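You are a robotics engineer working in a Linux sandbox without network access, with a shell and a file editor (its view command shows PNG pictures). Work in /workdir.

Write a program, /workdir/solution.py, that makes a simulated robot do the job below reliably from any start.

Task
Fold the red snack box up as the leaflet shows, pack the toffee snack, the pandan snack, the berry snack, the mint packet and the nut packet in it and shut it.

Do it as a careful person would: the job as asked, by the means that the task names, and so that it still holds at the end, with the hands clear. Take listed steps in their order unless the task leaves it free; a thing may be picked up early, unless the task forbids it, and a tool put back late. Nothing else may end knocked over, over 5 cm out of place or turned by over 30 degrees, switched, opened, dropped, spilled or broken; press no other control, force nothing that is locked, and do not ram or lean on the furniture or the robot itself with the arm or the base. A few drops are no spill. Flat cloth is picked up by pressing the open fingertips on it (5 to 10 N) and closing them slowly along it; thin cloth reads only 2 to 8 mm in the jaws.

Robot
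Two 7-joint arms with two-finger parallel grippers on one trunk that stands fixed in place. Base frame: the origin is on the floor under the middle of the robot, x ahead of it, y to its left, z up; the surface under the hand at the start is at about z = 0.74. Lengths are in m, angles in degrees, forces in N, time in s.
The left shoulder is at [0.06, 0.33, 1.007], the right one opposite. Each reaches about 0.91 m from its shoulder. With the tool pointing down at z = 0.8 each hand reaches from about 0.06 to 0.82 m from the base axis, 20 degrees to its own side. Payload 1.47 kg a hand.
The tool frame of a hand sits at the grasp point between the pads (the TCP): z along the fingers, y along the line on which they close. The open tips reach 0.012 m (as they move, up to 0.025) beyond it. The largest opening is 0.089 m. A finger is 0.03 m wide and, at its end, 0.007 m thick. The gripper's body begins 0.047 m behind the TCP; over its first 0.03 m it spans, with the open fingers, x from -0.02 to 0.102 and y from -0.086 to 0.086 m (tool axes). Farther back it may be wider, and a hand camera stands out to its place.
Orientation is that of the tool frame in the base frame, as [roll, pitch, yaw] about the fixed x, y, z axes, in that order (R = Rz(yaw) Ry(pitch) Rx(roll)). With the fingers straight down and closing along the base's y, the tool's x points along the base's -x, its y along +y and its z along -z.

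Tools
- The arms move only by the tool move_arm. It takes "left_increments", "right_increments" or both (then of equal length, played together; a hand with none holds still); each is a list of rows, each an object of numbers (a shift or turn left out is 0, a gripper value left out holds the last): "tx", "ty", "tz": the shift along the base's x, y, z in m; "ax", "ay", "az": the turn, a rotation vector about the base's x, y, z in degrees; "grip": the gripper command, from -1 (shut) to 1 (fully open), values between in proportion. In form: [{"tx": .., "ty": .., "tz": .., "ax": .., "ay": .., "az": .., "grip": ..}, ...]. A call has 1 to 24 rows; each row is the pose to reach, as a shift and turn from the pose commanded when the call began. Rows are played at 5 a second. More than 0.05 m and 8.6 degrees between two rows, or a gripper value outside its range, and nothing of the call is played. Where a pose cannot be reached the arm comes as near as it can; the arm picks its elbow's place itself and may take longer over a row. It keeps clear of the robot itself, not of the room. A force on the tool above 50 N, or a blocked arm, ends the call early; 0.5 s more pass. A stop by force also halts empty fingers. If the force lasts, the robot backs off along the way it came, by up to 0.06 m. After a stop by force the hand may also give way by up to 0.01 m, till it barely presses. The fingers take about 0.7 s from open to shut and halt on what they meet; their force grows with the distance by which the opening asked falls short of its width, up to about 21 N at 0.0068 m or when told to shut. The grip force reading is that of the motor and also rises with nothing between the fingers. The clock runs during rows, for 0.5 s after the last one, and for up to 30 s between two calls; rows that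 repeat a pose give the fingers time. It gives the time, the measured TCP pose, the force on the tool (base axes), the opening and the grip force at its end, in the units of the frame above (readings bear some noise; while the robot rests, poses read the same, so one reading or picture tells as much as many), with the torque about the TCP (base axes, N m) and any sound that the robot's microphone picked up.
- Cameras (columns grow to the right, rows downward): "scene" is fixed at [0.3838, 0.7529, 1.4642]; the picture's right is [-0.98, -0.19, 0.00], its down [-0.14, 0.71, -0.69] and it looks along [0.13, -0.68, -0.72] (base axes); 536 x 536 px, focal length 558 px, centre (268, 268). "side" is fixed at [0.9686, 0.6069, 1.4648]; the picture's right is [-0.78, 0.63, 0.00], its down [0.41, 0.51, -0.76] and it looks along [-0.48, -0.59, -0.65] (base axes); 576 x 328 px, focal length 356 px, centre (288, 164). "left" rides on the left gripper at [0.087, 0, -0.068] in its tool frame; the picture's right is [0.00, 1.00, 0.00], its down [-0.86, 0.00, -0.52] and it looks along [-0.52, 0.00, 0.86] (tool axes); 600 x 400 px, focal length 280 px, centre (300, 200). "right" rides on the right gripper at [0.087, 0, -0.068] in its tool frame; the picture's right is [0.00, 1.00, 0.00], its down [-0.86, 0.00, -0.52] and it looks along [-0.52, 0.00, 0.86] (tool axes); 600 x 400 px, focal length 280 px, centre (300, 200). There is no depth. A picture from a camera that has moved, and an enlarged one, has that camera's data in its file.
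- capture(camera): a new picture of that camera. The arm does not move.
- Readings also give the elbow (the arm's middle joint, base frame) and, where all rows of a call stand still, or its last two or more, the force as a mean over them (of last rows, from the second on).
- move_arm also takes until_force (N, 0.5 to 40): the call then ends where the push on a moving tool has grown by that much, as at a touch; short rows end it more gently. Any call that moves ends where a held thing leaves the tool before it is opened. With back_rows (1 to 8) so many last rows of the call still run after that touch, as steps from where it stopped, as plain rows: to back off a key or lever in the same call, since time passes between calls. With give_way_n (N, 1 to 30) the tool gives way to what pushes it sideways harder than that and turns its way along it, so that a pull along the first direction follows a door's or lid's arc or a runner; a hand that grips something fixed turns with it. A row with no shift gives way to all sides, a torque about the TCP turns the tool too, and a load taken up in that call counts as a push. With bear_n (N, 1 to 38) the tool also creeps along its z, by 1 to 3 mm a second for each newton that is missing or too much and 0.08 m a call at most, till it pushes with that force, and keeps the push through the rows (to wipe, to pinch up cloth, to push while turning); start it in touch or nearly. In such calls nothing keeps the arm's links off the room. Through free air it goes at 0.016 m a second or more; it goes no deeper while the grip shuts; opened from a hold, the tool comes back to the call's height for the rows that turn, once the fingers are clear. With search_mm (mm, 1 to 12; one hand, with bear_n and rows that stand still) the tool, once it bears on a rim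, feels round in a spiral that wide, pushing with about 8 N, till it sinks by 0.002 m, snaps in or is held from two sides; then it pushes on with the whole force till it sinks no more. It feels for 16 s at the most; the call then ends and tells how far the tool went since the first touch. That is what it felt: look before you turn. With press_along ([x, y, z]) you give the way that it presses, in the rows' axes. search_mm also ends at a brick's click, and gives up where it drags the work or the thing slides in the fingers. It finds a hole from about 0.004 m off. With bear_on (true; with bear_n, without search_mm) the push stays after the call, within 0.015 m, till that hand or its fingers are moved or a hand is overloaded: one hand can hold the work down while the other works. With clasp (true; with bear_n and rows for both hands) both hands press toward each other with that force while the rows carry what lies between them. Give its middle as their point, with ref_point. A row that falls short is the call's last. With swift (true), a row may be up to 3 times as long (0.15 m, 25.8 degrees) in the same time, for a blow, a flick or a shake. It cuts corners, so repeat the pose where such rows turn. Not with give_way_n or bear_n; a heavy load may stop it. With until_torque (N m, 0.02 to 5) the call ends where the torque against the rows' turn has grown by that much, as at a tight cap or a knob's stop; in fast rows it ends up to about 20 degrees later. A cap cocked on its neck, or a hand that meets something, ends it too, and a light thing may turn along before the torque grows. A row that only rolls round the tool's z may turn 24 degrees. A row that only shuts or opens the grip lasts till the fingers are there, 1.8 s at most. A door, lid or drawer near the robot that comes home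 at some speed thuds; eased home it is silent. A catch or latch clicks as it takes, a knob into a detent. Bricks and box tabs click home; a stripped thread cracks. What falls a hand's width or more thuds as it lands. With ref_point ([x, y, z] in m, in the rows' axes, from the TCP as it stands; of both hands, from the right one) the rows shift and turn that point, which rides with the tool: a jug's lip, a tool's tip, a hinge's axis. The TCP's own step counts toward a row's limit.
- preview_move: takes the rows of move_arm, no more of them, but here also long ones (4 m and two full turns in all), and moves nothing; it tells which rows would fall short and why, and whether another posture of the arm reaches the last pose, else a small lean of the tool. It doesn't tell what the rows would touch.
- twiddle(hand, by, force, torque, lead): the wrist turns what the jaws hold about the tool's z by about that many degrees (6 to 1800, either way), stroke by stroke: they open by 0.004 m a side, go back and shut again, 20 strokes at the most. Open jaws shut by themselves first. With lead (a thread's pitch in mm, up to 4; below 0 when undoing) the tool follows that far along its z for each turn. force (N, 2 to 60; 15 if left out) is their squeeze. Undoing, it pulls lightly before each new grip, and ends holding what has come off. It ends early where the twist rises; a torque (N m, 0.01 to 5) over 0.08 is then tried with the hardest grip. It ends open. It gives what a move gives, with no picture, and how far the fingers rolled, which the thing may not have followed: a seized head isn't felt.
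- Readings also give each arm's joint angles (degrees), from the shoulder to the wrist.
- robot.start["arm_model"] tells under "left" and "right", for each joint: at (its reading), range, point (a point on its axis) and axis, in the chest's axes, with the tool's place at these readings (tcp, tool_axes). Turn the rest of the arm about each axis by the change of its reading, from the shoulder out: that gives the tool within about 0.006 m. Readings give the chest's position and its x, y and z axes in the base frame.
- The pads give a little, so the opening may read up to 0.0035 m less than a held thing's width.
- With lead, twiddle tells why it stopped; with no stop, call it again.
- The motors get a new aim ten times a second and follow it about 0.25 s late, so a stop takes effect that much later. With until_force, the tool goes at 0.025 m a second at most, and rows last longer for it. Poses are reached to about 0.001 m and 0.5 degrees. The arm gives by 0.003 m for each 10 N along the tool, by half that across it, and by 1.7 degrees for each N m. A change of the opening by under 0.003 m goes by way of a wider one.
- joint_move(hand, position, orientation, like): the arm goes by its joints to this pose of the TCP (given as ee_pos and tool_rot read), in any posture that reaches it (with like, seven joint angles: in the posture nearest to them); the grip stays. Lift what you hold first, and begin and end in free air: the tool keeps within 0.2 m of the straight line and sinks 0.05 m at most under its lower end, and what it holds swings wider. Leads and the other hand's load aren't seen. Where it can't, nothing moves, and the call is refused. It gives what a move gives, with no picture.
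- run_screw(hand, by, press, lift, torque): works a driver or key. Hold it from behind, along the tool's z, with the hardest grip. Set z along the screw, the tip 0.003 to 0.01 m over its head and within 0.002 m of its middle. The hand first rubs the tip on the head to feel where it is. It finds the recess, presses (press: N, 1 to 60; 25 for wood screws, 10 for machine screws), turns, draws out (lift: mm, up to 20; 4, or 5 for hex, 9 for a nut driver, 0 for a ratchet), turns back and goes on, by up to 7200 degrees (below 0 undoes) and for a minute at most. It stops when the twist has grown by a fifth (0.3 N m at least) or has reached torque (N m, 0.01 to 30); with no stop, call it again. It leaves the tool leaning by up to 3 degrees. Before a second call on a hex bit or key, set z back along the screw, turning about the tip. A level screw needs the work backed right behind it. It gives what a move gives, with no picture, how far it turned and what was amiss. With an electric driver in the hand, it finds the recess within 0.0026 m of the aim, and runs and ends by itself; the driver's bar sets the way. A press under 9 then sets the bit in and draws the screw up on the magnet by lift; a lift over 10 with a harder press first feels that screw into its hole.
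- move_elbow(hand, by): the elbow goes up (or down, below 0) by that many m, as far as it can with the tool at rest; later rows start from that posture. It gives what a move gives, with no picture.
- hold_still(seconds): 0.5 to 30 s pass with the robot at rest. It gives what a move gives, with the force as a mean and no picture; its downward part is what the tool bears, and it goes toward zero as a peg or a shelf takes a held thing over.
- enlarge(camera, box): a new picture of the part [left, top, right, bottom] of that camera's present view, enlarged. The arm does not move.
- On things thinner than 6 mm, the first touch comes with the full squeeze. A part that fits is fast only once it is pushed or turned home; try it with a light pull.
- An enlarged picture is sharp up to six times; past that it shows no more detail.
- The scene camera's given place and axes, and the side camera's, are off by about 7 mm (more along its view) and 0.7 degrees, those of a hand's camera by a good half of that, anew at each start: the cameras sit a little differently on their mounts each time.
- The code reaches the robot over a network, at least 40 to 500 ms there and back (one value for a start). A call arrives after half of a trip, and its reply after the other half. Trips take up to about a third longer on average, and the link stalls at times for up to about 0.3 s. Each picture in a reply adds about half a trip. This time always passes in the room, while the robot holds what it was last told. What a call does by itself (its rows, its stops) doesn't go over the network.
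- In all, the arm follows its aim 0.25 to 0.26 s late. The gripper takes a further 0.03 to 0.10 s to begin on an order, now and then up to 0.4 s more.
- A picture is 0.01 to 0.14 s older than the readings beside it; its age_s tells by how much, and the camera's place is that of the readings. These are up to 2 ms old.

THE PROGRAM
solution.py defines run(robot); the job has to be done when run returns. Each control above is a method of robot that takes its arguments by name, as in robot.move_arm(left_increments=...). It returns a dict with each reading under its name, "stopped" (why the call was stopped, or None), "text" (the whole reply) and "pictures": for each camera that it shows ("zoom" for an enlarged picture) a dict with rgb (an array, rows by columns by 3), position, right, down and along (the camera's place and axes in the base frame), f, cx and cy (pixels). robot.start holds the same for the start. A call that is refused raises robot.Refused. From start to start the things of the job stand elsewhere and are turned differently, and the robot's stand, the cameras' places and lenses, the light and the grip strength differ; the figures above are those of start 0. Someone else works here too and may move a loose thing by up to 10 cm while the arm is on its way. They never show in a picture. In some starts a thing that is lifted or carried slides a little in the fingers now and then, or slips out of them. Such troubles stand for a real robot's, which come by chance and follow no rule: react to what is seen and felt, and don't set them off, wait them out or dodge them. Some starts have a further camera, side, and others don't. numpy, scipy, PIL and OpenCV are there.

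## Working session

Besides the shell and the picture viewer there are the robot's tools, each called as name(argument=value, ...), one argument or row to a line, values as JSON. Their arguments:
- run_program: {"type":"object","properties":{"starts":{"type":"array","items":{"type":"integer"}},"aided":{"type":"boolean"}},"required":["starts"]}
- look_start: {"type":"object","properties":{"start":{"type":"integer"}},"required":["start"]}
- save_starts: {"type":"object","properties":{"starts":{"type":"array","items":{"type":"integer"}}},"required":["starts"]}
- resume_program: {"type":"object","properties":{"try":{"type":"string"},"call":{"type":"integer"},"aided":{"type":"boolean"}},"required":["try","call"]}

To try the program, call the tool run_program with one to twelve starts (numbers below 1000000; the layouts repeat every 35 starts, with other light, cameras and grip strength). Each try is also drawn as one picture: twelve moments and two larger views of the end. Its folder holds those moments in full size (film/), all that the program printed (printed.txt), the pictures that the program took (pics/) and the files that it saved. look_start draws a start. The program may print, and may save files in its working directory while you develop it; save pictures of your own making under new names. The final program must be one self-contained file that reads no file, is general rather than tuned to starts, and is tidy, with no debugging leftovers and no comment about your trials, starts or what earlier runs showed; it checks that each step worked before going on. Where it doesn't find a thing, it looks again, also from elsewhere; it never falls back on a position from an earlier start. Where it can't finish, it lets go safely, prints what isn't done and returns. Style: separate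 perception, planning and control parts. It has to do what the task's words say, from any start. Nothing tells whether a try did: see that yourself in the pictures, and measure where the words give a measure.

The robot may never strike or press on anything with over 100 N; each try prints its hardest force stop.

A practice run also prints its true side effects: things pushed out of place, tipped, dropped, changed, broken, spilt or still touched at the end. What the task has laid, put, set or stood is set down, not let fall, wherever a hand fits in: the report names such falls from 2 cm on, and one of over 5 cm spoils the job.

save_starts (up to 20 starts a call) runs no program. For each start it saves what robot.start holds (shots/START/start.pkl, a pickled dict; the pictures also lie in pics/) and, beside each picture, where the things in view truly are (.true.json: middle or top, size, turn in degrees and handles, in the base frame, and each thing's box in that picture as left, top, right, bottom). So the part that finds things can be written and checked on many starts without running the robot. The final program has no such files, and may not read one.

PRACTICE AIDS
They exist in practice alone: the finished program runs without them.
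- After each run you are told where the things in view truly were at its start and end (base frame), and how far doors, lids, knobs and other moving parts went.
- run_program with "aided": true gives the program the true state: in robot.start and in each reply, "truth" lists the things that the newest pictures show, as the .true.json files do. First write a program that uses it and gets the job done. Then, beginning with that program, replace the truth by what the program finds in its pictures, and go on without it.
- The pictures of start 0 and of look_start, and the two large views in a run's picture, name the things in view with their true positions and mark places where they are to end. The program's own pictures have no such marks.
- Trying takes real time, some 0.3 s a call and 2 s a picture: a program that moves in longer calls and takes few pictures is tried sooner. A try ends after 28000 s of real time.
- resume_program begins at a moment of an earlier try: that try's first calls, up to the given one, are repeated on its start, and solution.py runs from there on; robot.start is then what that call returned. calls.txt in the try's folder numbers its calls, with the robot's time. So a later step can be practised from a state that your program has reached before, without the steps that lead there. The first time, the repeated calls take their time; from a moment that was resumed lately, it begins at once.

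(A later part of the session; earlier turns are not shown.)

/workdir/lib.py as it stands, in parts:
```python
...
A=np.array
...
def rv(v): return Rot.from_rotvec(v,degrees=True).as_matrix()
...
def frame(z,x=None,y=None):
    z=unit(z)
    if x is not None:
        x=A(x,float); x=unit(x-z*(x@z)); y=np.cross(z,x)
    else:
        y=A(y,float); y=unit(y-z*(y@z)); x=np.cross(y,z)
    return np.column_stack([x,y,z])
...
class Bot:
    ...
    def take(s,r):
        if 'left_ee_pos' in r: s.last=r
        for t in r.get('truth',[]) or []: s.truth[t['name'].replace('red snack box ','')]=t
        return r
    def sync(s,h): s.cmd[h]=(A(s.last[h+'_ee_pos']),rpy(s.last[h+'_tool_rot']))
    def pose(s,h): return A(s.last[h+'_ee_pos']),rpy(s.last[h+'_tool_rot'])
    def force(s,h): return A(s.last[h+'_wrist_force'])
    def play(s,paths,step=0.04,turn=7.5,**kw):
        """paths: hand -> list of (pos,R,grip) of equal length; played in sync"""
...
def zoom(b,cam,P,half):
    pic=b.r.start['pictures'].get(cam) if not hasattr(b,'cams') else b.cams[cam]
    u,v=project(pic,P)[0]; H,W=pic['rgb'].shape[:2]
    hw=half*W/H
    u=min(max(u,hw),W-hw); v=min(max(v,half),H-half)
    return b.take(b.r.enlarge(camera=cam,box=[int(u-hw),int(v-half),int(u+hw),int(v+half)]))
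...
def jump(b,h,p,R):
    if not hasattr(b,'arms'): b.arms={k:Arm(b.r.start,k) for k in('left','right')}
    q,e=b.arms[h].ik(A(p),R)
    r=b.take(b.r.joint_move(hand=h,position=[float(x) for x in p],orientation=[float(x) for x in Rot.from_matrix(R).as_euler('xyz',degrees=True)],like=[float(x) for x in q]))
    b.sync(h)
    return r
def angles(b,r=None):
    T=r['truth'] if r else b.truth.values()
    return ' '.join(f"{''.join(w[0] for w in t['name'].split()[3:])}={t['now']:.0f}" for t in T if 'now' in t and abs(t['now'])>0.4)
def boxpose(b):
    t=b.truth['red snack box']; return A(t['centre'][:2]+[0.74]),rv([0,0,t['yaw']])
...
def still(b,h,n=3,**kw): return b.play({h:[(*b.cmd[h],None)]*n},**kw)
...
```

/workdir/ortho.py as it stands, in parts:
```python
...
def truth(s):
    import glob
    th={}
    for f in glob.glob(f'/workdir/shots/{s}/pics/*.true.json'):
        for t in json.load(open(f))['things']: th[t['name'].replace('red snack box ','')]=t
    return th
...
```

run_program(
  starts=[3],
  aided=true,
)

```text
start 3: the program ran to its end; ended at 112 s after 71 calls; force stops 0; side effects: snack box is still touched; picture: runs/012_start3/film.png
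truly, at the start (base frame, m): red snack box middle [0.57, -0.011, 0.741], turned 8.0 degrees; toffee snack middle [0.435, -0.213, 0.749], turned -6.0 degrees; red snack box inside top [0.57, -0.009, 0.743], turned 8.0 degrees; pandan snack middle [0.514, -0.358, 0.749], turned -91.0 degrees; berry snack middle [0.667, -0.256, 0.749], turned 157.0 degrees; mint packet middle [0.499, 0.465, 0.749], turned 154.0 degrees; nut packet middle [0.58, 0.44, 0.75], turned 95.0 degrees; red snack box left front ear middle [0.469, -0.134, 0.741], turned to -0.0 degrees (shut 90.0, open 0.0); red snack box left lid wing middle [0.432, 0.186, 0.741], turned to 0.0 degrees (shut 90.0, open 0.0); red snack box left back ear middle [0.437, 0.079, 0.741], turned to 0.0 degrees (shut 90.0, open 0.0); red snack box left side middle [0.453, -0.028, 0.741], turned to 0.0 degrees (shut 90.0, open 0.0); red snack box wall top middle [0.59, -0.147, 0.741], turned to -0.0 degrees (shut 90.0, open 0.0); red snack box inner wall middle [0.595, -0.176, 0.741], turned to -0.0 degrees (shut 90.0, open 0.0); red snack box front wall middle [0.586, -0.118, 0.741], turned to -0.0 degrees (shut 90.0, open 0.0); red snack box lid middle [0.539, 0.198, 0.741], turned to 0.0 degrees (shut 90.0, open 0.0); red snack box back wall middle [0.554, 0.097, 0.741], turned to -0.0 degrees (shut 90.0, open 0.0)
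truly, at the end (base frame, m): red snack box middle [0.573, -0.012, 0.741], turned 9.0 degrees; toffee snack middle [0.435, -0.213, 0.749], turned -6.0 degrees; red snack box inside top [0.572, -0.01, 0.743], turned 9.0 degrees; pandan snack middle [0.514, -0.358, 0.749], turned -91.0 degrees; berry snack middle [0.667, -0.256, 0.749], turned 157.0 degrees; mint packet middle [0.499, 0.465, 0.749], turned 154.0 degrees; nut packet middle [0.58, 0.44, 0.75], turned 95.0 degrees; red snack box left side middle [0.456, -0.03, 0.741], turned to 0.0 degrees (shut 90.0, open 0.0); red snack box right side middle [0.689, 0.006, 0.742], turned to 0.1 degrees (shut 90.0, open 0.0); red snack box back wall middle [0.556, 0.095, 0.741], turned to 0.1 degrees (shut 90.0, open 0.0); red snack box front wall middle [0.589, -0.119, 0.742], turned to 0.0 degrees (shut 90.0, open 0.0); red snack box left back ear middle [0.44, 0.076, 0.742], turned to 0.1 degrees (shut 90.0, open 0.0); red snack box left front ear middle [0.472, -0.136, 0.742], turned to -0.0 degrees (shut 90.0, open 0.0); red snack box right back ear middle [0.673, 0.112, 0.742], turned to 0.1 degrees (shut 90.0, open 0.0); red snack box wall top middle [0.594, -0.149, 0.742], turned to -0.0 degrees (shut 90.0, open 0.0); red snack box right front ear middle [0.706, -0.1, 0.742], turned to -0.0 degrees (shut 90.0, open 0.0)
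truly, parts that move: red snack box left front ear turns from 90 (shut) to 0 (open) degrees: -0 at the start, -0 to -0 on the way, -0 at the end; red snack box left lid wing turns from 90 (shut) to 0 (open) degrees: 0 at the start, 0 to 0 on the way, 0 at the end; red snack box left back ear turns from 90 (shut) to 0 (open) degrees: 0 at the start, 0 to 0.1 on the way, 0.1 at the end; red snack box left side turns from 90 (shut) to 0 (open) degrees: 0 at the start, 0 to 14.7 on the way, 0 at the end; red snack box wall top turns from 90 (shut) to 0 (open) degrees: -0 at the start, -0 to -0 on the way, -0 at the end; red snack box inner wall turns from 90 (shut) to 0 (open) degrees: -0 at the start, -0 to -0 on the way, -0 at the end; red snack box front wall turns from 90 (shut) to 0 (open) degrees: -0 at the start, -0 to -0 on the way, 0 at the end; red snack box lid turns from 90 (shut) to 0 (open) degrees: 0 at the start, 0 to 0 on the way, 0 at the end

outer|x-139 -143.4,-0.2 f-10.2,8.3 | -143.0,0.6 f-7.3,0.2 ls=1| -142.3,6.5 f-5.7,-1.4 ls=7| -135.6,16.9 f0.6,-0.1 ||
outer-5|x-139 -143.2,-0.2 f-9.2,8.6 | -142.9,1.0 f-4.5,-1.2 ls=2| -142.2,6.0 f-6.2,-1.5 ls=7| -135.6,16.9 f0.8,0.5 ||
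pad|x-137 -141.5,-0.2 f-8.5,4.2 | -141.5,1.5 f-8.2,-0.1 ls=2| -141.0,7.2 f-5.7,-2.4 ls=8| -133.3,18.1 f-0.2,-0.3 ||
narrow|x-140 -142.6,-0.1 f-8.6,8.5 | -142.3,2.2 f-5.1,-0.5 ls=2| -142.3,7.0 f-4.7,-1.9 ls=8| -136.1,17.4 f-0.6,0.1 ||
outer|x-135 -141.5,0.3 f-13.6,9.7 | -141.4,0.9 f-11.2,0.0 ls=1| -140.8,5.5 f-10.6,-0.4 ls=6| -138.9,13.4 f-10.3,-2.1 ls=15|
```

```bash
cd /workdir
cat > solution.py <<'E'
import sys; sys.path.insert(0,'/workdir')
from lib import *
def run(robot):
    b=Bot(robot); c,B=boxpose(b)
    W=lambda x,y,z: c+B@A([x,y,z])
    RL=B@rv([0,15,0])@frame([0,0,-1],x=[1,0,0]); RR=B@frame([0,0,-1],x=[0,-1,0])
    T=lambda p,R,l=0.0243: p-R[:,2]*l
    b.play({'left':[(*b.cmd['left'],1)],'right':[(*b.cmd['right'],-1)]})
    jump(b,'left',T(W(0.03,0.02,0.15),RL),RL); jump(b,'right',T(W(-0.16,-0.0,0.15),RR),RR)
    b.play({'left':[(T(W(0.03,0.01,0.009),RL,0.012),RL,1)],'right':[(T(W(-0.16,-0.0,0.02),RR),RR,-1)]})
    r=still(b,'left',5,bear_n=30,bear_on=True,press_along=[-0.3,0,-1])
    zoom(b,'scene',W(-0.13,0,0.01),45); out=[]; c,B=boxpose(b)
    def rep(tag,loc):
        p,Rm=b.pose('right'); q=(p+Rm@A(loc)-c)@B*1000; f=b.force('right')@B
        M=(-f[0]*(q[2]-1.5)-f[2]*(-91.5-q[0]))/1000
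        out.append(f"{tag} {q[0]:.1f},{q[2]:.1f} f{f[0]:.1f},{f[2]:.1f} M{M:.2f} {angles(b)}")
    R=RR; loc=[0,-0.0065,0.0243]
    def P(x,z,lean=0):
        Rl=B@rv([0,-lean,0])@B.T@RR
        return W(x,0,z)-Rl@A(loc),Rl,None
    b.play({'right':[P(-0.150,0.03),P(-0.150,0.003)]})
    b.play({'right':[P(-0.150,-0.001)]*3})
    for x in np.arange(-0.140,-0.13,0.001):
        b.play({'right':[P(x,-0.0)]*3})
        if (b.force('right')@B)[0]<-14: break
    rep(f'x{x*1000:.0f}',loc)
    arc=lambda th: P(x+0.053*(1-np.cos(np.radians(th))),0.053*np.sin(np.radians(th)))
    for ths in ((3,6,9,12),(15,18),(21,24),(27,30),(33,36)):
        b.play({'right':[arc(t) for t in ths+ths[-1:]*2]}); rep('',loc)
    zoom(b,'scene',W(-0.12,0,0.01),60)
    for x,z in ((-0.115,0.032),(-0.105,0.032),(-0.093,0.032),(-0.083,0.032),(-0.073,0.032)):
        b.play({'right':[P(x,z,0)]*4},step=0.004); rep(' in',loc)
    zoom(b,'scene',W(-0.12,0,0.01),60)
    for x in (-0.085,-0.1,-0.115,-0.15):
        b.play({'right':[P(x,0.032)]*4},step=0.004); rep('out',loc)
    for i in range(3):
        r2=zoom(b,'scene',W(-0.12,0,0),60); out.append(angles(b,r2)); robot.hold_still(seconds=10)
    print('|'.join(out))
E
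```

```text
(no output)
```

run_program(
  starts=[3],
  aided=true,
)

```text
start 3: the program ran to its end; ended at 98 s after 41 calls; force stops 0; side effects: snack box is still touched; picture: runs/013_start3/film.png
truly, at the start (base frame, m): red snack box middle [0.57, -0.011, 0.741], turned 8.0 degrees; toffee snack middle [0.435, -0.213, 0.749], turned -6.0 degrees; red snack box inside top [0.57, -0.009, 0.743], turned 8.0 degrees; pandan snack middle [0.514, -0.358, 0.749], turned -91.0 degrees; berry snack middle [0.667, -0.256, 0.749], turned 157.0 degrees; mint packet middle [0.499, 0.465, 0.749], turned 154.0 degrees; nut packet middle [0.58, 0.44, 0.75], turned 95.0 degrees; red snack box left front ear middle [0.469, -0.134, 0.741], turned to -0.0 degrees (shut 90.0, open 0.0); red snack box left lid wing middle [0.432, 0.186, 0.741], turned to 0.0 degrees (shut 90.0, open 0.0); red snack box left back ear middle [0.437, 0.079, 0.741], turned to 0.0 degrees (shut 90.0, open 0.0); red snack box left side middle [0.453, -0.028, 0.741], turned to 0.0 degrees (shut 90.0, open 0.0); red snack box wall top middle [0.59, -0.147, 0.741], turned to -0.0 degrees (shut 90.0, open 0.0); red snack box inner wall middle [0.595, -0.176, 0.741], turned to -0.0 degrees (shut 90.0, open 0.0); red snack box front wall middle [0.586, -0.118, 0.741], turned to -0.0 degrees (shut 90.0, open 0.0); red snack box lid middle [0.539, 0.198, 0.741], turned to 0.0 degrees (shut 90.0, open 0.0); red snack box back wall middle [0.554, 0.097, 0.741], turned to -0.0 degrees (shut 90.0, open 0.0)
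truly, at the end (base frame, m): red snack box middle [0.571, -0.012, 0.741], turned 9.0 degrees; toffee snack middle [0.435, -0.213, 0.749], turned -6.0 degrees; red snack box inside top [0.571, -0.01, 0.743], turned 9.0 degrees; pandan snack middle [0.514, -0.358, 0.749], turned -91.0 degrees; berry snack middle [0.667, -0.256, 0.749], turned 157.0 degrees; mint packet middle [0.499, 0.465, 0.749], turned 154.0 degrees; nut packet middle [0.58, 0.44, 0.75], turned 95.0 degrees; red snack box left side middle [0.454, -0.029, 0.742], turned to 0.0 degrees (shut 90.0, open 0.0); red snack box right side middle [0.688, 0.006, 0.742], turned to 0.1 degrees (shut 90.0, open 0.0); red snack box back wall middle [0.555, 0.096, 0.741], turned to 0.1 degrees (shut 90.0, open 0.0); red snack box front wall middle [0.587, -0.119, 0.742], turned to -0.0 degrees (shut 90.0, open 0.0); red snack box left back ear middle [0.438, 0.077, 0.742], turned to 0.2 degrees (shut 90.0, open 0.0); red snack box left front ear middle [0.47, -0.135, 0.742], turned to 0.0 degrees (shut 90.0, open 0.0); red snack box right back ear middle [0.672, 0.112, 0.742], turned to 0.1 degrees (shut 90.0, open 0.0); red snack box right front ear middle [0.703, -0.1, 0.742], turned to -0.0 degrees (shut 90.0, open 0.0); red snack box wall top middle [0.591, -0.148, 0.742], turned to -0.0 degrees (shut 90.0, open 0.0)
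truly, parts that move: red snack box left front ear turns from 90 (shut) to 0 (open) degrees: -0 at the start, -0 to -0 on the way, 0 at the end; red snack box left lid wing turns from 90 (shut) to 0 (open) degrees: 0 at the start, 0 to 0 on the way, 0 at the end; red snack box left back ear turns from 90 (shut) to 0 (open) degrees: 0 at the start, 0 to 0.2 on the way, 0.2 at the end; red snack box left side turns from 90 (shut) to 0 (open) degrees: 0 at the start, 0 to 0 on the way, 0 at the end; red snack box wall top turns from 90 (shut) to 0 (open) degrees: -0 at the start, -0 to -0 on the way, -0 at the end; red snack box inner wall turns from 90 (shut) to 0 (open) degrees: -0 at the start, -0 to -0 on the way, -0 at the end; red snack box front wall turns from 90 (shut) to 0 (open) degrees: -0 at the start, -0 to -0 on the way, -0 at the end; red snack box lid turns from 90 (shut) to 0 (open) degrees: 0 at the start, 0 to 0 on the way, 0 at the end
x-130 -130.0,3.0 f-1.7,3.8 M-0.14 | -129.0,10.9 f-0.3,0.7 M-0.02 | -127.3,17.2 f0.1,0.1 M-0.01 | -125.9,21.7 f0.2,-1.4 M0.04 | -123.0,25.8 f-0.3,-0.4 M0.02 | -119.0,30.9 f-0.5,-0.7 M0.04 | in -115.0,31.8 f-0.4,-0.5 M0.02 | in -104.6,32.2 f0.2,0.0 M-0.01 | in -93.3,33.0 f-0.4,0.0 M0.01 | in -83.3,32.9 f-0.2,0.3 M0.01 | in -72.5,32.5 f-0.2,0.0 M0.01 |out -84.8,32.9 f0.3,-0.1 M-0.01 |out -98.7,32.3 f0.3,-0.4 M-0.01 |out -114.6,32.4 f0.3,0.1 M-0.01 |out -151.1,32.7 f0.2,1.2 M-0.08 |||
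```

```bash
cd /workdir; python3 - <<'E'
from PIL import Image
import glob
fs=sorted(glob.glob('runs/012_start3/pics/*zoom.png'))[1:]
im=Image.new('RGB',(400*4,400))
for i,f in enumerate([fs[0],fs[2],fs[3],fs[4]]):
    a=Image.open(f).crop((168,168,368,368)).resize((400,400),Image.LANCZOS).point(lambda v:255*(v/255)**0.55); im.paste(a,(400*i,0))
im.save('pics/a.jpg',quality=92)
E
```

```text
(no output)
```

View /workdir/pics/a.jpg

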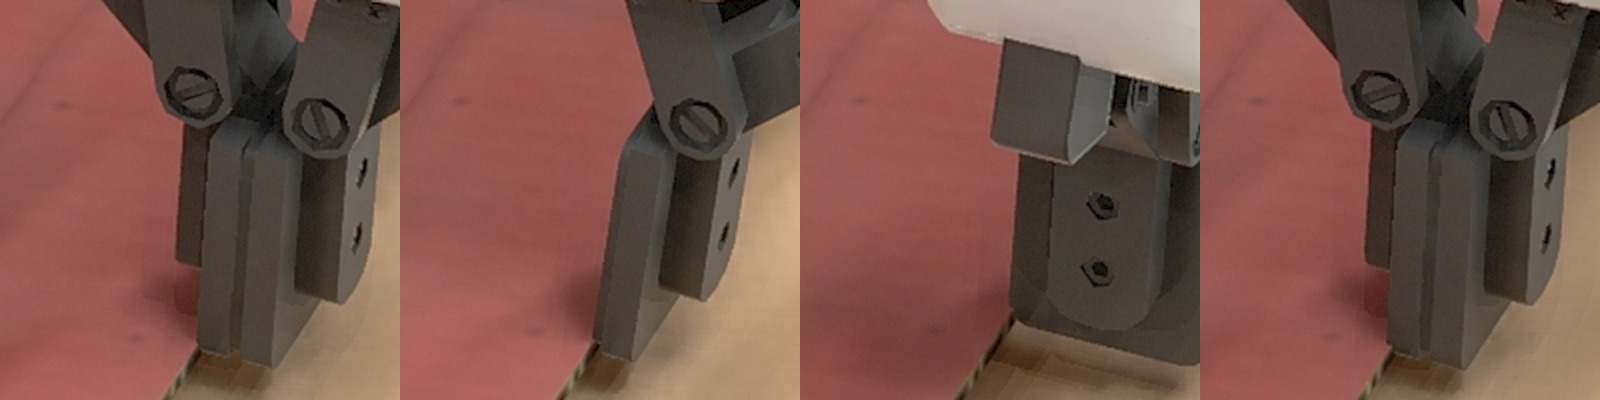

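```bash
cd /workdir; python3 - <<'E'
s=open('solution.py').read()
s=s.replace("""    b.play({'right':[P(-0.150,-0.001)]*3})
    for x in np.arange(-0.140,-0.13,0.001):
        b.play({'right':[P(x,-0.0)]*3})
""","""    b.play({'right':[P(-0.150,-0.002)]*3})
    b.play({'right':[P(-0.141,-0.002)]},step=0.001)
    for x in np.arange(-0.140,-0.13,0.001):
        b.play({'right':[P(x,-0.001)]*3})
""").replace("rv([0,-lean,0])","rv([0,2-lean,0])")
open('solution.py','w').write(s)
E
```

```text
(no output)
```

run_program(
  starts=[3],
  aided=true,
)

```text
start 3: the program ran to its end; ended at 95 s after 38 calls; force stops 2, the hardest at 53 N; side effects: snack box is still touched; picture: runs/014_start3/film.png
truly, at the start (base frame, m): red snack box middle [0.57, -0.011, 0.741], turned 8.0 degrees; toffee snack middle [0.435, -0.213, 0.749], turned -6.0 degrees; red snack box inside top [0.57, -0.009, 0.743], turned 8.0 degrees; pandan snack middle [0.514, -0.358, 0.749], turned -91.0 degrees; berry snack middle [0.667, -0.256, 0.749], turned 157.0 degrees; mint packet middle [0.499, 0.465, 0.749], turned 154.0 degrees; nut packet middle [0.58, 0.44, 0.75], turned 95.0 degrees; red snack box left front ear middle [0.469, -0.134, 0.741], turned to -0.0 degrees (shut 90.0, open 0.0); red snack box left lid wing middle [0.432, 0.186, 0.741], turned to 0.0 degrees (shut 90.0, open 0.0); red snack box left back ear middle [0.437, 0.079, 0.741], turned to 0.0 degrees (shut 90.0, open 0.0); red snack box left side middle [0.453, -0.028, 0.741], turned to 0.0 degrees (shut 90.0, open 0.0); red snack box wall top middle [0.59, -0.147, 0.741], turned to -0.0 degrees (shut 90.0, open 0.0); red snack box inner wall middle [0.595, -0.176, 0.741], turned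 to -0.0 degrees (shut 90.0, open 0.0); red snack box front wall middle [0.586, -0.118, 0.741], turned to -0.0 degrees (shut 90.0, open 0.0); red snack box lid middle [0.539, 0.198, 0.741], turned to 0.0 degrees (shut 90.0, open 0.0); red snack box back wall middle [0.554, 0.097, 0.741], turned to -0.0 degrees (shut 90.0, open 0.0)
truly, at the end (base frame, m): red snack box middle [0.596, -0.005, 0.741], turned 9.0 degrees; toffee snack middle [0.435, -0.213, 0.749], turned -6.0 degrees; red snack box inside top [0.596, -0.003, 0.743], turned 9.0 degrees; pandan snack middle [0.514, -0.358, 0.749], turned -91.0 degrees; berry snack middle [0.667, -0.256, 0.749], turned 157.0 degrees; mint packet middle [0.499, 0.465, 0.749], turned 154.0 degrees; nut packet middle [0.58, 0.44, 0.75], turned 95.0 degrees; red snack box left side middle [0.489, -0.022, 0.762], turned to 51.4 degrees (shut 90.0, open 0.0); red snack box right side middle [0.713, 0.013, 0.742], turned to 0.1 degrees (shut 90.0, open 0.0); red snack box back wall middle [0.579, 0.102, 0.741], turned to 0.0 degrees (shut 90.0, open 0.0); red snack box front wall middle [0.613, -0.112, 0.742], turned to 0.0 degrees (shut 90.0, open 0.0); red snack box left back ear middle [0.473, 0.084, 0.762], turned to 0.1 degrees (shut 90.0, open 0.0); red snack box left front ear middle [0.506, -0.128, 0.762], turned to -0.0 degrees (shut 90.0, open 0.0); red snack box wall top middle [0.618, -0.142, 0.742], turned to -0.0 degrees (shut 90.0, open 0.0); red snack box right back ear middle [0.696, 0.12, 0.742], turned to 0.1 degrees (shut 90.0, open 0.0); red snack box right front ear middle [0.73, -0.093, 0.742], turned to 0.0 degrees (shut 90.0, open 0.0)
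truly, parts that move: red snack box left front ear turns from 90 (shut) to 0 (open) degrees: -0 at the start, -0 to -0 on the way, -0 at the end; red snack box left lid wing turns from 90 (shut) to 0 (open) degrees: 0 at the start, 0 to 0 on the way, 0 at the end; red snack box left back ear turns from 90 (shut) to 0 (open) degrees: 0 at the start, 0 to 0.1 on the way, 0.1 at the end; red snack box left side turns from 90 (shut) to 0 (open) degrees: 0 at the start, 0 to 95.1 on the way, 51.4 at the end; red snack box wall top turns from 90 (shut) to 0 (open) degrees: -0 at the start, -0 to -0 on the way, -0 at the end; red snack box inner wall turns from 90 (shut) to 0 (open) degrees: -0 at the start, -0 to -0 on the way, -0 at the end; red snack box front wall turns from 90 (shut) to 0 (open) degrees: -0 at the start, -0 to 0.1 on the way, 0 at the end; red snack box lid turns from 90 (shut) to 0 (open) degrees: 0 at the start, 0 to 0 on the way, 0 at the end
  ! right None off [-0.01   -0.0014  0.0005]
  ! right None off [0.0144 0.0041 0.0153]
  ! right None off [0.0064 0.003  0.0158]
  ! right stopped in row 2 (right hand): the force on the tool passed its limit  off [-0.0019  0.0014  0.0144]
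  ! right None off [0.0058 0.0035 0.014 ]
  ! right None off [0.0011 0.003  0.0132]
  ! right stopped in row 4 (right hand): the force on the tool passed its limit  off [0.0095 0.0048 0.0102]
x-134 -142.6,-0.3 f-14.6,10.5 M-0.56 | -140.8,8.1 f-10.7,-0.7 M0.11 ls=9| -139.1,13.0 f-12.3,-1.7 M0.22 ls=15| -137.3,18.3 f-12.1,0.0 M0.20 ls=21| -134.5,23.5 f-12.8,1.2 M0.23 ls=27| -131.0,29.2 f-12.0,3.1 M0.21 ls=34| in -125.6,32.4 f-20.6,10.6 M0.28 ls=40| in -89.2,47.5 f-7.6,26.5 M0.41 ls=84| in -85.7,47.9 f-7.2,47.7 M0.61 ls=88| in -84.2,46.5 f-1.0,0.1 M0.05 ls=75| in -66.2,46.1 f-2.3,19.8 M0.60 ls=95|out -83.2,45.3 f-10.2,42.6 M0.80 ls=77|out -89.6,42.2 f-1.7,-0.5 M0.07 ls=64|out -114.2,33.1 f0.2,1.2 M-0.03 ls=52|out -150.3,31.4 f-0.2,-0.1 M0.01 ls=52|ls=52|ls=52|ls=51
```

```bash
cd /workdir; python3 - <<'E'
s=open('solution.py').read()
i=s.index("    arc=lambda")
s=s[:i]+'''    pre=x+0.1445
    def arc(th):
        t=np.radians(th); r=0.053-np.interp(th,[0,25,45,60,80,100],[pre,0.006,0.002,0.001,0.006,0.012])*(1 if th>0 else 1)
        if th<=45: return P(-0.0915-r*np.cos(t),0.053*np.sin(t)-np.interp(th,[25,45],[0,0.003]))
        return P(-0.0915-r*np.cos(t)-0.0015*np.sin(t),r*np.sin(t)+0.0015*(1-np.cos(t))-np.interp(th,[45,80],[0.003,0.003]),np.interp(th,[45,100],[0,20]))
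    for ths in (range(3,31,3),range(35,61,5),range(65,91,5)):
        ths=tuple(ths); b.play({'right':[arc(t) for t in ths+ths[-1:]*2]}); rep('',loc)
    for top,wait in ((110,0),(135,0),(135,10),(160,0),(170,0)):
        ths=tuple(range(90,top+1,5)); b.play({'right':[arc(t) for t in ths+ths[-1:]*2]}); rep(f'\\ntop{top}',loc)
        if wait: b.take(robot.hold_still(seconds=wait)); rep('w',loc)
        if top==160: zoom(b,'scene',W(-0.05,0,0.05),120); zoom(b,'scene',W(-0.12,0,0.01),60)
        ths=tuple(range(top,94,-10)); b.play({'right':[arc(t) for t in ths+(90,90,90)]}); rep('',loc)
        b.play({'right':[P(-0.14,0.04,20)]},step=0.01); out.append(angles(b))
        b.take(robot.hold_still(seconds=10)); out.append(angles(b))
        b.play({'right':[P(-0.105,0.04,20)]},step=0.005)
    b.play({'right':[P(-0.14,0.04,20)]},step=0.01)
    for i in range(4):
        b.take(robot.hold_still(seconds=30)); out.append(angles(b))
    print('|'.join(out))
'''
open('solution.py','w').write(s)
E
sed -i "s/{t\['now'\]:.0f}/{t['now']:.1f}/; s/abs(t\['now'\])>0.4/abs(t['now'])>1.5/" lib.py
```

```text
(no output)
```

run_program(
  starts=[3],
  aided=true,
)

```text
start 3: the program ran to its end; ended at 282 s after 52 calls; force stops 0; side effects: snack box is still touched; picture: runs/015_start3/film.png
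truly, at the start (base frame, m): red snack box middle [0.57, -0.011, 0.741], turned 8.0 degrees; toffee snack middle [0.435, -0.213, 0.749], turned -6.0 degrees; red snack box inside top [0.57, -0.009, 0.743], turned 8.0 degrees; pandan snack middle [0.514, -0.358, 0.749], turned -91.0 degrees; berry snack middle [0.667, -0.256, 0.749], turned 157.0 degrees; mint packet middle [0.499, 0.465, 0.749], turned 154.0 degrees; nut packet middle [0.58, 0.44, 0.75], turned 95.0 degrees; red snack box left front ear middle [0.469, -0.134, 0.741], turned to -0.0 degrees (shut 90.0, open 0.0); red snack box left lid wing middle [0.432, 0.186, 0.741], turned to 0.0 degrees (shut 90.0, open 0.0); red snack box left back ear middle [0.437, 0.079, 0.741], turned to 0.0 degrees (shut 90.0, open 0.0); red snack box left side middle [0.453, -0.028, 0.741], turned to 0.0 degrees (shut 90.0, open 0.0); red snack box wall top middle [0.59, -0.147, 0.741], turned to -0.0 degrees (shut 90.0, open 0.0); red snack box inner wall middle [0.595, -0.176, 0.741], turned to -0.0 degrees (shut 90.0, open 0.0); red snack box front wall middle [0.586, -0.118, 0.741], turned to -0.0 degrees (shut 90.0, open 0.0); red snack box lid middle [0.539, 0.198, 0.741], turned to 0.0 degrees (shut 90.0, open 0.0); red snack box back wall middle [0.554, 0.097, 0.741], turned to -0.0 degrees (shut 90.0, open 0.0)
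truly, at the end (base frame, m): red snack box middle [0.572, -0.013, 0.741], turned 8.0 degrees; toffee snack middle [0.435, -0.213, 0.749], turned -6.0 degrees; red snack box inside top [0.572, -0.011, 0.743], turned 8.0 degrees; pandan snack middle [0.514, -0.358, 0.749], turned -91.0 degrees; berry snack middle [0.667, -0.256, 0.749], turned 157.0 degrees; mint packet middle [0.499, 0.465, 0.749], turned 154.0 degrees; nut packet middle [0.58, 0.44, 0.75], turned 95.0 degrees; red snack box left side middle [0.455, -0.03, 0.742], turned to 0.1 degrees (shut 90.0, open 0.0); red snack box right side middle [0.689, 0.004, 0.742], turned to 0.2 degrees (shut 90.0, open 0.0); red snack box back wall middle [0.556, 0.094, 0.741], turned to 0.1 degrees (shut 90.0, open 0.0); red snack box front wall middle [0.588, -0.12, 0.742], turned to 0.0 degrees (shut 90.0, open 0.0); red snack box left back ear middle [0.44, 0.076, 0.742], turned to 0.1 degrees (shut 90.0, open 0.0); red snack box left front ear middle [0.471, -0.137, 0.742], turned to -0.0 degrees (shut 90.0, open 0.0); red snack box right back ear middle [0.673, 0.111, 0.742], turned to 0.2 degrees (shut 90.0, open 0.0); red snack box right front ear middle [0.705, -0.102, 0.742], turned to -0.0 degrees (shut 90.0, open 0.0); red snack box wall top middle [0.592, -0.15, 0.742], turned to -0.0 degrees (shut 90.0, open 0.0)
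truly, parts that move: red snack box left front ear turns from 90 (shut) to 0 (open) degrees: -0 at the start, -0 to -0 on the way, -0 at the end; red snack box left lid wing turns from 90 (shut) to 0 (open) degrees: 0 at the start, 0 to 0 on the way, 0 at the end; red snack box left back ear turns from 90 (shut) to 0 (open) degrees: 0 at the start, 0 to 0.1 on the way, 0.1 at the end; red snack box left side turns from 90 (shut) to 0 (open) degrees: 0 at the start, 0 to 0.1 on the way, 0.1 at the end; red snack box wall top turns from 90 (shut) to 0 (open) degrees: -0 at the start, -0 to -0 on the way, -0 at the end; red snack box inner wall turns from 90 (shut) to 0 (open) degrees: -0 at the start, -0 to -0 on the way, -0 at the end; red snack box front wall turns from 90 (shut) to 0 (open) degrees: -0 at the start, -0 to -0 on the way, 0 at the end; red snack box lid turns from 90 (shut) to 0 (open) degrees: 0 at the start, 0 to 0 on the way, 0 at the end
x-134 -142.7,-0.1 f-16.1,9.9 M-0.53 | -133.0,26.9 f0.6,-0.6 M0.01 | -118.9,42.0 f0.2,-0.2 M-0.00 | -92.7,41.2 f-0.6,0.8 M0.02 |
top110 -78.0,37.0 f-0.3,0.5 M0.02 | -93.2,42.0 f-0.5,-0.3 M0.02 |||
top135 -62.3,27.9 f-0.2,0.6 M0.02 | -91.7,43.2 f0.4,-0.5 M-0.02 |||
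top135 -62.5,28.2 f0.7,-0.7 M-0.04 |w -62.6,28.3 f0.3,-1.2 M-0.04 | -91.4,42.5 f-0.4,-0.3 M0.02 |||
top160 -51.7,15.1 f-0.5,-0.6 M-0.02 | -93.2,41.9 f0.3,0.3 M-0.01 |||
top170 -50.6,7.3 f-0.2,0.1 M0.01 | -92.5,42.8 f0.2,0.8 M-0.01 ||||||
```

```bash
cd /workdir; python3 - <<'E'
s=open('solution.py').read()
s=s.replace("[0,25,45,60,80,100],[pre,0.006,0.002,0.001,0.006,0.012]","[0,25,45,60,80,100],[pre+0.002,pre+0.002,0.006,0.002,0.006,0.012]")
s=s.replace("for ths in (range(3,31,3),","for ths in (range(2,13,2),range(14,31,2),")
s=s.replace("    for top,wait","    if b.truth['left side']['now']<30: print(out); return\n    for top,wait")
open('solution.py','w').write(s)
E
```

```text
(no output)
```

run_program(
  starts=[3],
  aided=true,
)

```text
start 3: the program ran to its end; ended at 42 s after 19 calls; force stops 0; side effects: snack box is still touched; picture: runs/016_start3/film.png
truly, at the start (base frame, m): red snack box middle [0.57, -0.011, 0.741], turned 8.0 degrees; toffee snack middle [0.435, -0.213, 0.749], turned -6.0 degrees; red snack box inside top [0.57, -0.009, 0.743], turned 8.0 degrees; pandan snack middle [0.514, -0.358, 0.749], turned -91.0 degrees; berry snack middle [0.667, -0.256, 0.749], turned 157.0 degrees; mint packet middle [0.499, 0.465, 0.749], turned 154.0 degrees; nut packet middle [0.58, 0.44, 0.75], turned 95.0 degrees; red snack box left front ear middle [0.469, -0.134, 0.741], turned to -0.0 degrees (shut 90.0, open 0.0); red snack box left lid wing middle [0.432, 0.186, 0.741], turned to 0.0 degrees (shut 90.0, open 0.0); red snack box left back ear middle [0.437, 0.079, 0.741], turned to 0.0 degrees (shut 90.0, open 0.0); red snack box left side middle [0.453, -0.028, 0.741], turned to 0.0 degrees (shut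 90.0, open 0.0); red snack box wall top middle [0.59, -0.147, 0.741], turned to -0.0 degrees (shut 90.0, open 0.0); red snack box inner wall middle [0.595, -0.176, 0.741], turned to -0.0 degrees (shut 90.0, open 0.0); red snack box front wall middle [0.586, -0.118, 0.741], turned to -0.0 degrees (shut 90.0, open 0.0); red snack box lid middle [0.539, 0.198, 0.741], turned to 0.0 degrees (shut 90.0, open 0.0); red snack box back wall middle [0.554, 0.097, 0.741], turned to -0.0 degrees (shut 90.0, open 0.0)
truly, at the end (base frame, m): red snack box middle [0.573, -0.011, 0.741], turned 9.0 degrees; toffee snack middle [0.435, -0.213, 0.749], turned -6.0 degrees; red snack box inside top [0.573, -0.01, 0.743], turned 9.0 degrees; pandan snack middle [0.514, -0.358, 0.749], turned -91.0 degrees; berry snack middle [0.667, -0.256, 0.749], turned 157.0 degrees; mint packet middle [0.499, 0.465, 0.749], turned 154.0 degrees; nut packet middle [0.58, 0.44, 0.75], turned 95.0 degrees; red snack box left side middle [0.456, -0.029, 0.745], turned to 7.6 degrees (shut 90.0, open 0.0); red snack box right side middle [0.69, 0.006, 0.741], turned to 0.1 degrees (shut 90.0, open 0.0); red snack box back wall middle [0.557, 0.096, 0.741], turned to 0.1 degrees (shut 90.0, open 0.0); red snack box front wall middle [0.589, -0.118, 0.742], turned to 0.0 degrees (shut 90.0, open 0.0); red snack box left back ear middle [0.44, 0.077, 0.745], turned to 0.1 degrees (shut 90.0, open 0.0); red snack box left front ear middle [0.472, -0.135, 0.745], turned to -0.0 degrees (shut 90.0, open 0.0); red snack box right back ear middle [0.673, 0.113, 0.742], turned to 0.1 degrees (shut 90.0, open 0.0); red snack box right front ear middle [0.706, -0.1, 0.742], turned to 0.0 degrees (shut 90.0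, open 0.0); red snack box wall top middle [0.593, -0.148, 0.742], turned to -0.0 degrees (shut 90.0, open 0.0)
truly, parts that move: red snack box left front ear turns from 90 (shut) to 0 (open) degrees: -0 at the start, -0 to -0 on the way, -0 at the end; red snack box left lid wing turns from 90 (shut) to 0 (open) degrees: 0 at the start, 0 to 0 on the way, 0 at the end; red snack box left back ear turns from 90 (shut) to 0 (open) degrees: 0 at the start, 0 to 0.1 on the way, 0.1 at the end; red snack box left side turns from 90 (shut) to 0 (open) degrees: 0 at the start, 0 to 26 on the way, 7.6 at the end; red snack box wall top turns from 90 (shut) to 0 (open) degrees: -0 at the start, -0 to -0 on the way, -0 at the end; red snack box inner wall turns from 90 (shut) to 0 (open) degrees: -0 at the start, -0 to -0 on the way, -0 at the end; red snack box front wall turns from 90 (shut) to 0 (open) degrees: -0 at the start, -0 to -0 on the way, 0 at the end; red snack box lid turns from 90 (shut) to 0 (open) degrees: 0 at the start, 0 to 0 on the way, 0 at the end
['x-135 -142.6,-0.2 f-14.2,9.3 M-0.50 ', ' -140.7,6.1 f-11.8,-2.0 M0.15 ls=6.7', ' -135.2,23.0 f-9.1,-0.1 M0.20 ls=26.0', ' -118.4,41.1 f0.6,-0.1 M-0.02 ls=7.6', ' -92.3,41.1 f-0.5,0.2 M0.02 ls=7.6']
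```

```bash
cd /workdir; cat > solution.py <<'E'
import sys; sys.path.insert(0,'/workdir')
from lib import *
def run(robot):
    b=Bot(robot); c,B=boxpose(b)
    W=lambda x,y,z: c+B@A([x,y,z])
    RL=B@rv([0,15,0])@frame([0,0,-1],x=[1,0,0]); RR=B@frame([0,0,-1],x=[0,-1,0])
    T=lambda p,R,l=0.0243: p-R[:,2]*l
    b.play({'left':[(*b.cmd['left'],1)],'right':[(*b.cmd['right'],-1)]})
    jump(b,'left',T(W(0.03,0.02,0.15),RL),RL); jump(b,'right',T(W(-0.16,-0.0,0.15),RR),RR)
    b.play({'left':[(T(W(0.03,0.01,0.009),RL,0.012),RL,1)],'right':[(T(W(-0.16,-0.0,0.02),RR),RR,-1)]})
    r=still(b,'left',5,bear_n=30,bear_on=True,press_along=[-0.3,0,-1])
    zoom(b,'scene',W(-0.13,0,0.01),45); out=[]; c,B=boxpose(b)
    def rep(tag,loc):
        p,Rm=b.pose('right'); q=(p+Rm@A(loc)-c)@B*1000; f=b.force('right')@B
        M=(-f[0]*(q[2]-1.5)-f[2]*(-91.5-q[0]))/1000
        out.append(f"{tag} {q[0]:.1f},{q[2]:.1f} f{f[0]:.1f},{f[2]:.1f} M{M:.2f} {angles(b)}")
    R=RR; loc=[0,-0.0065,0.0243]
    def P(x,z,lean=0):
        Rl=B@rv([0,1-lean,0])@B.T@RR
        return W(x,0,z)-Rl@A(loc),Rl,None
    b.play({'right':[P(-0.150,0.03),P(-0.150,0.003)]})
    b.play({'right':[P(-0.150,-0.002)]*3})
    b.play({'right':[P(-0.141,-0.002)]},step=0.001); rep('',loc)
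    ax=[float(v) for v in B[:,0]]
    b.play({'right':[P(-0.141,-0.002)]*5+[P(-0.141+0.053-math.sqrt(0.053**2-z*z),z-0.002) for z in np.arange(0.002,0.036,0.002)]},bear_n=13,press_along=ax); rep('lift',loc)
    b.sync('right')
    b.play({'right':[P(-0.16,0.03),P(-0.16,0.005,20)]},step=0.01); rep('set',loc)
    if b.truth['left side']['now']<8: print(out); return
    def arc(th,r=0.04):
        t=np.radians(th)
        return P(-0.0915-r*np.cos(t)-0.0015*np.sin(t),r*np.sin(t)+0.0015*(1-np.cos(t)),20)
    b.play({'right':[P(-0.135,0.008,20),P(-0.125,0.018,20),P(-0.11,0.032,20),arc(80),arc(90),arc(90),arc(90)]},step=0.004); rep('',loc)
    for top,wait in ((90,0),(110,0),(135,0),(135,10),(160,0),(170,0)):
        ths=tuple(range(90,top+1,5)); b.play({'right':[arc(t) for t in ths+ths[-1:]*2]}); rep(f'\ntop{top}',loc)
        if wait: b.take(robot.hold_still(seconds=wait)); rep('w',loc)
        if top==160: zoom(b,'scene',W(-0.05,0,0.05),120); zoom(b,'scene',W(-0.12,0,0.01),60)
        ths=tuple(range(top,94,-10)); b.play({'right':[arc(t) for t in ths+(90,90,90)]})
        b.play({'right':[P(-0.15,0.035,20)]},step=0.01); out.append(angles(b))
        b.take(robot.hold_still(seconds=10)); out.append(angles(b))
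        b.play({'right':[P(-0.105,0.035,20)]},step=0.005)
    b.play({'right':[P(-0.14,0.04,20)]},step=0.01)
    for i in range(3):
        b.take(robot.hold_still(seconds=30)); out.append(angles(b))
    print('|'.join(out))
E
```

```text
(no output)
```

run_program(
  starts=[3],
  aided=true,
)

```text
start 3: the program ran to its end; ended at 269 s after 50 calls; force stops 0; side effects: snack box is still touched; picture: runs/017_start3/film.png
truly, at the start (base frame, m): red snack box middle [0.57, -0.011, 0.741], turned 8.0 degrees; toffee snack middle [0.435, -0.213, 0.749], turned -6.0 degrees; red snack box inside top [0.57, -0.009, 0.743], turned 8.0 degrees; pandan snack middle [0.514, -0.358, 0.749], turned -91.0 degrees; berry snack middle [0.667, -0.256, 0.749], turned 157.0 degrees; mint packet middle [0.499, 0.465, 0.749], turned 154.0 degrees; nut packet middle [0.58, 0.44, 0.75], turned 95.0 degrees; red snack box left front ear middle [0.469, -0.134, 0.741], turned to -0.0 degrees (shut 90.0, open 0.0); red snack box left lid wing middle [0.432, 0.186, 0.741], turned to 0.0 degrees (shut 90.0, open 0.0); red snack box left back ear middle [0.437, 0.079, 0.741], turned to 0.0 degrees (shut 90.0, open 0.0); red snack box left side middle [0.453, -0.028, 0.741], turned to 0.0 degrees (shut 90.0, open 0.0); red snack box wall top middle [0.59, -0.147, 0.741], turned to -0.0 degrees (shut 90.0, open 0.0); red snack box inner wall middle [0.595, -0.176, 0.741], turned to -0.0 degrees (shut 90.0, open 0.0); red snack box front wall middle [0.586, -0.118, 0.741], turned to -0.0 degrees (shut 90.0, open 0.0); red snack box lid middle [0.539, 0.198, 0.741], turned to 0.0 degrees (shut 90.0, open 0.0); red snack box back wall middle [0.554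, 0.097, 0.741], turned to -0.0 degrees (shut 90.0, open 0.0)
truly, at the end (base frame, m): red snack box middle [0.576, -0.013, 0.741], turned 8.0 degrees; toffee snack middle [0.435, -0.213, 0.749], turned -6.0 degrees; red snack box inside top [0.575, -0.011, 0.743], turned 8.0 degrees; pandan snack middle [0.514, -0.358, 0.749], turned -91.0 degrees; berry snack middle [0.667, -0.256, 0.749], turned 157.0 degrees; mint packet middle [0.499, 0.465, 0.749], turned 154.0 degrees; nut packet middle [0.58, 0.44, 0.75], turned 95.0 degrees; red snack box left side middle [0.485, -0.026, 0.768], turned to 89.2 degrees (shut 90.0, open 0.0); red snack box right side middle [0.693, 0.004, 0.742], turned to 0.2 degrees (shut 90.0, open 0.0); red snack box back wall middle [0.56, 0.095, 0.742], turned to 0.2 degrees (shut 90.0, open 0.0); red snack box left back ear middle [0.453, 0.073, 0.768], turned to -35.5 degrees (shut 90.0, open 0.0); red snack box left front ear middle [0.482, -0.129, 0.768], turned to -35.5 degrees (shut 90.0, open 0.0); red snack box front wall middle [0.591, -0.12, 0.742], turned to 0.2 degrees (shut 90.0, open 0.0); red snack box right back ear middle [0.677, 0.111, 0.742], turned to 0.2 degrees (shut 90.0, open 0.0); red snack box right front ear middle [0.708, -0.102, 0.742], turned to -0.0 degrees (shut 90.0, open 0.0); red snack box wall top middle [0.595, -0.149, 0.742], turned to -0.0 degrees (shut 90.0, open 0.0)
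truly, parts that move: red snack box left front ear turns from 90 (shut) to 0 (open) degrees: -0 at the start, -73.1 to -0 on the way, -35.5 at the end; red snack box left lid wing turns from 90 (shut) to 0 (open) degrees: 0 at the start, 0 to 0 on the way, 0 at the end; red snack box left back ear turns from 90 (shut) to 0 (open) degrees: 0 at the start, -73.1 to 0.1 on the way, -35.5 at the end; red snack box left side turns from 90 (shut) to 0 (open) degrees: 0 at the start, 0 to 159.9 on the way, 89.2 at the end; red snack box wall top turns from 90 (shut) to 0 (open) degrees: -0 at the start, -0 to -0 on the way, -0 at the end; red snack box inner wall turns from 90 (shut) to 0 (open) degrees: -0 at the start, -0 to -0 on the way, -0 at the end; red snack box front wall turns from 90 (shut) to 0 (open) degrees: -0 at the start, -0 to 0.8 on the way, 0.2 at the end; red snack box lid turns from 90 (shut) to 0 (open) degrees: 0 at the start, 0 to 0 on the way, 0 at the end
  ! right None off [0.0077 0.0021 0.0089]
 -143.8,-0.2 f-5.6,5.0 M-0.27 |lift -130.1,31.0 f-11.3,4.3 M0.17 ls=36.7|set -153.7,6.4 f-0.8,-0.2 M0.02 ls=13.3| -87.3,46.3 f-4.5,7.1 M0.23 ls=85.4|
top90 -87.2,46.3 f-3.0,7.4 M0.17 ls=85.5|ls=47.2|ls=47.2|
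top110 -75.1,45.0 f-0.4,17.5 M0.31 ls=101.5|ls=48.0|ls=48.0|
top135 -65.3,25.8 f-2.2,4.5 M0.17 ls=127.9|ls=66.0|ls=66.0|
top135 -65.7,26.0 f-3.1,3.0 M0.15 ls=127.3|w -65.7,25.8 f-2.1,2.4 M0.11 ls=127.8|ls=75.4|ls=75.4|
top160 -57.3,18.9 f-12.8,17.7 M0.83 lfe=-27.6 lbe=-27.6 ls=147.0|lfe=-15.9 lbe=-15.8 ls=83.9|lfe=-15.9 lbe=-15.8 ls=83.9|
top170 -56.6,12.8 f-14.7,21.9 M0.93 lfe=-73.1 lbe=-73.1 ls=159.9|lfe=-35.6 lbe=-35.6 ls=89.3|lfe=-35.6 lbe=-35.6 ls=89.3|lfe=-35.6 lbe=-35.6 ls=89.2|lfe=-35.6 lbe=-35.5 ls=89.2|lfe=-35.5 lbe=-35.5 ls=89.2
```

```bash
cd /workdir
cat > solution.py <<'E'
import sys; sys.path.insert(0,'/workdir')
from lib import *
def run(robot):
    b=Bot(robot); c,B=boxpose(b)
    W=lambda x,y,z: c+B@A([x,y,z])
    RL=B@rv([0,15,0])@frame([0,0,-1],x=[1,0,0]); RR=B@frame([0,0,-1],x=[-1,0,0])
    T=lambda p,R,l=0.0243: p-R[:,2]*l
    b.play({'left':[(*b.cmd['left'],1)],'right':[(*b.cmd['right'],-1)]})
    jump(b,'left',T(W(0.04,0.02,0.15),RL),RL); jump(b,'right',T(W(-0.17,-0.0,0.15),RR),RR)
    b.play({'left':[(T(W(0.04,0.01,0.009),RL,0.012),RL,1)],'right':[(T(W(-0.17,-0.0,0.02),RR),RR,-1)]})
    r=still(b,'left',5,bear_n=30,bear_on=True,press_along=[-0.3,0,-1])
    zoom(b,'scene',W(-0.13,0,0.01),45); out=[]; c,B=boxpose(b)
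    def rep(tag,loc):
        p,Rm=b.pose('right'); q=(p+Rm@A(loc)-c)@B*1000; f=b.force('right')@B
        M=(-f[0]*(q[2]-1.5)-f[2]*(-91.5-q[0]))/1000
        out.append(f"{tag} {q[0]:.1f},{q[2]:.1f} f{f[0]:.1f},{f[2]:.1f} M{M:.2f} {angles(b)}")
    R=RR; loc=[-0.015,0,0.0243]
    def P(x,z,lean=0):
        Rl=B@rv([0,1-lean,0])@B.T@RR
        return W(x,0,z)-Rl@A(loc),Rl,None
    b.play({'right':[P(-0.150,0.03),P(-0.150,0.003)]})
    b.play({'right':[P(-0.150,-0.002)]*3})
    b.play({'right':[P(-0.141,-0.002)]},step=0.001); rep('',loc)
    ax=[float(v) for v in B[:,0]]
    b.play({'right':[P(-0.141,-0.002)]*5+[P(-0.141+0.053-math.sqrt(0.053**2-z*z),z-0.002) for z in np.arange(0.002,0.04,0.002)]},bear_n=13,press_along=ax); rep('lift',loc)
    b.sync('right')
    b.play({'right':[P(-0.16,0.03),P(-0.155,0.009,15)]},step=0.01); rep('set',loc)
    if b.truth['left side']['now']<8: print(out); return
    def arc(th,r=0.04):
        t=np.radians(th)
        return P(-0.0915-r*np.cos(t)-0.0015*np.sin(t),r*np.sin(t)+0.0015*(1-np.cos(t)),15)
    b.play({'right':[P(-0.135,0.012,15),P(-0.125,0.022,15),P(-0.11,0.034,15),arc(80),arc(90),arc(90),arc(90)]},step=0.004); rep('',loc)
    for top,wait in ((90,0),(90,30),(130,0),(130,10),(130,20),(130,30),(130,60),(130,120)):
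        ths=tuple(range(90,top+1,5)); b.play({'right':[arc(t) for t in ths+ths[-1:]*2]}); rep(f'\n{top}+{wait}',loc)
        while wait: b.take(robot.hold_still(seconds=min(30,wait))); wait-=min(30,wait)
        rep('w',loc)
        ths=tuple(range(top,94,-10)); b.play({'right':[arc(t) for t in ths+(90,)]+[P(-0.15,0.035,15)]},step=0.01); out.append(angles(b))
        b.play({'right':[P(-0.105,0.035,15)]},step=0.005)
    b.play({'right':[P(-0.14,0.04,15)]},step=0.01)
    print('|'.join(out))
E
```

```text
(no output)
```

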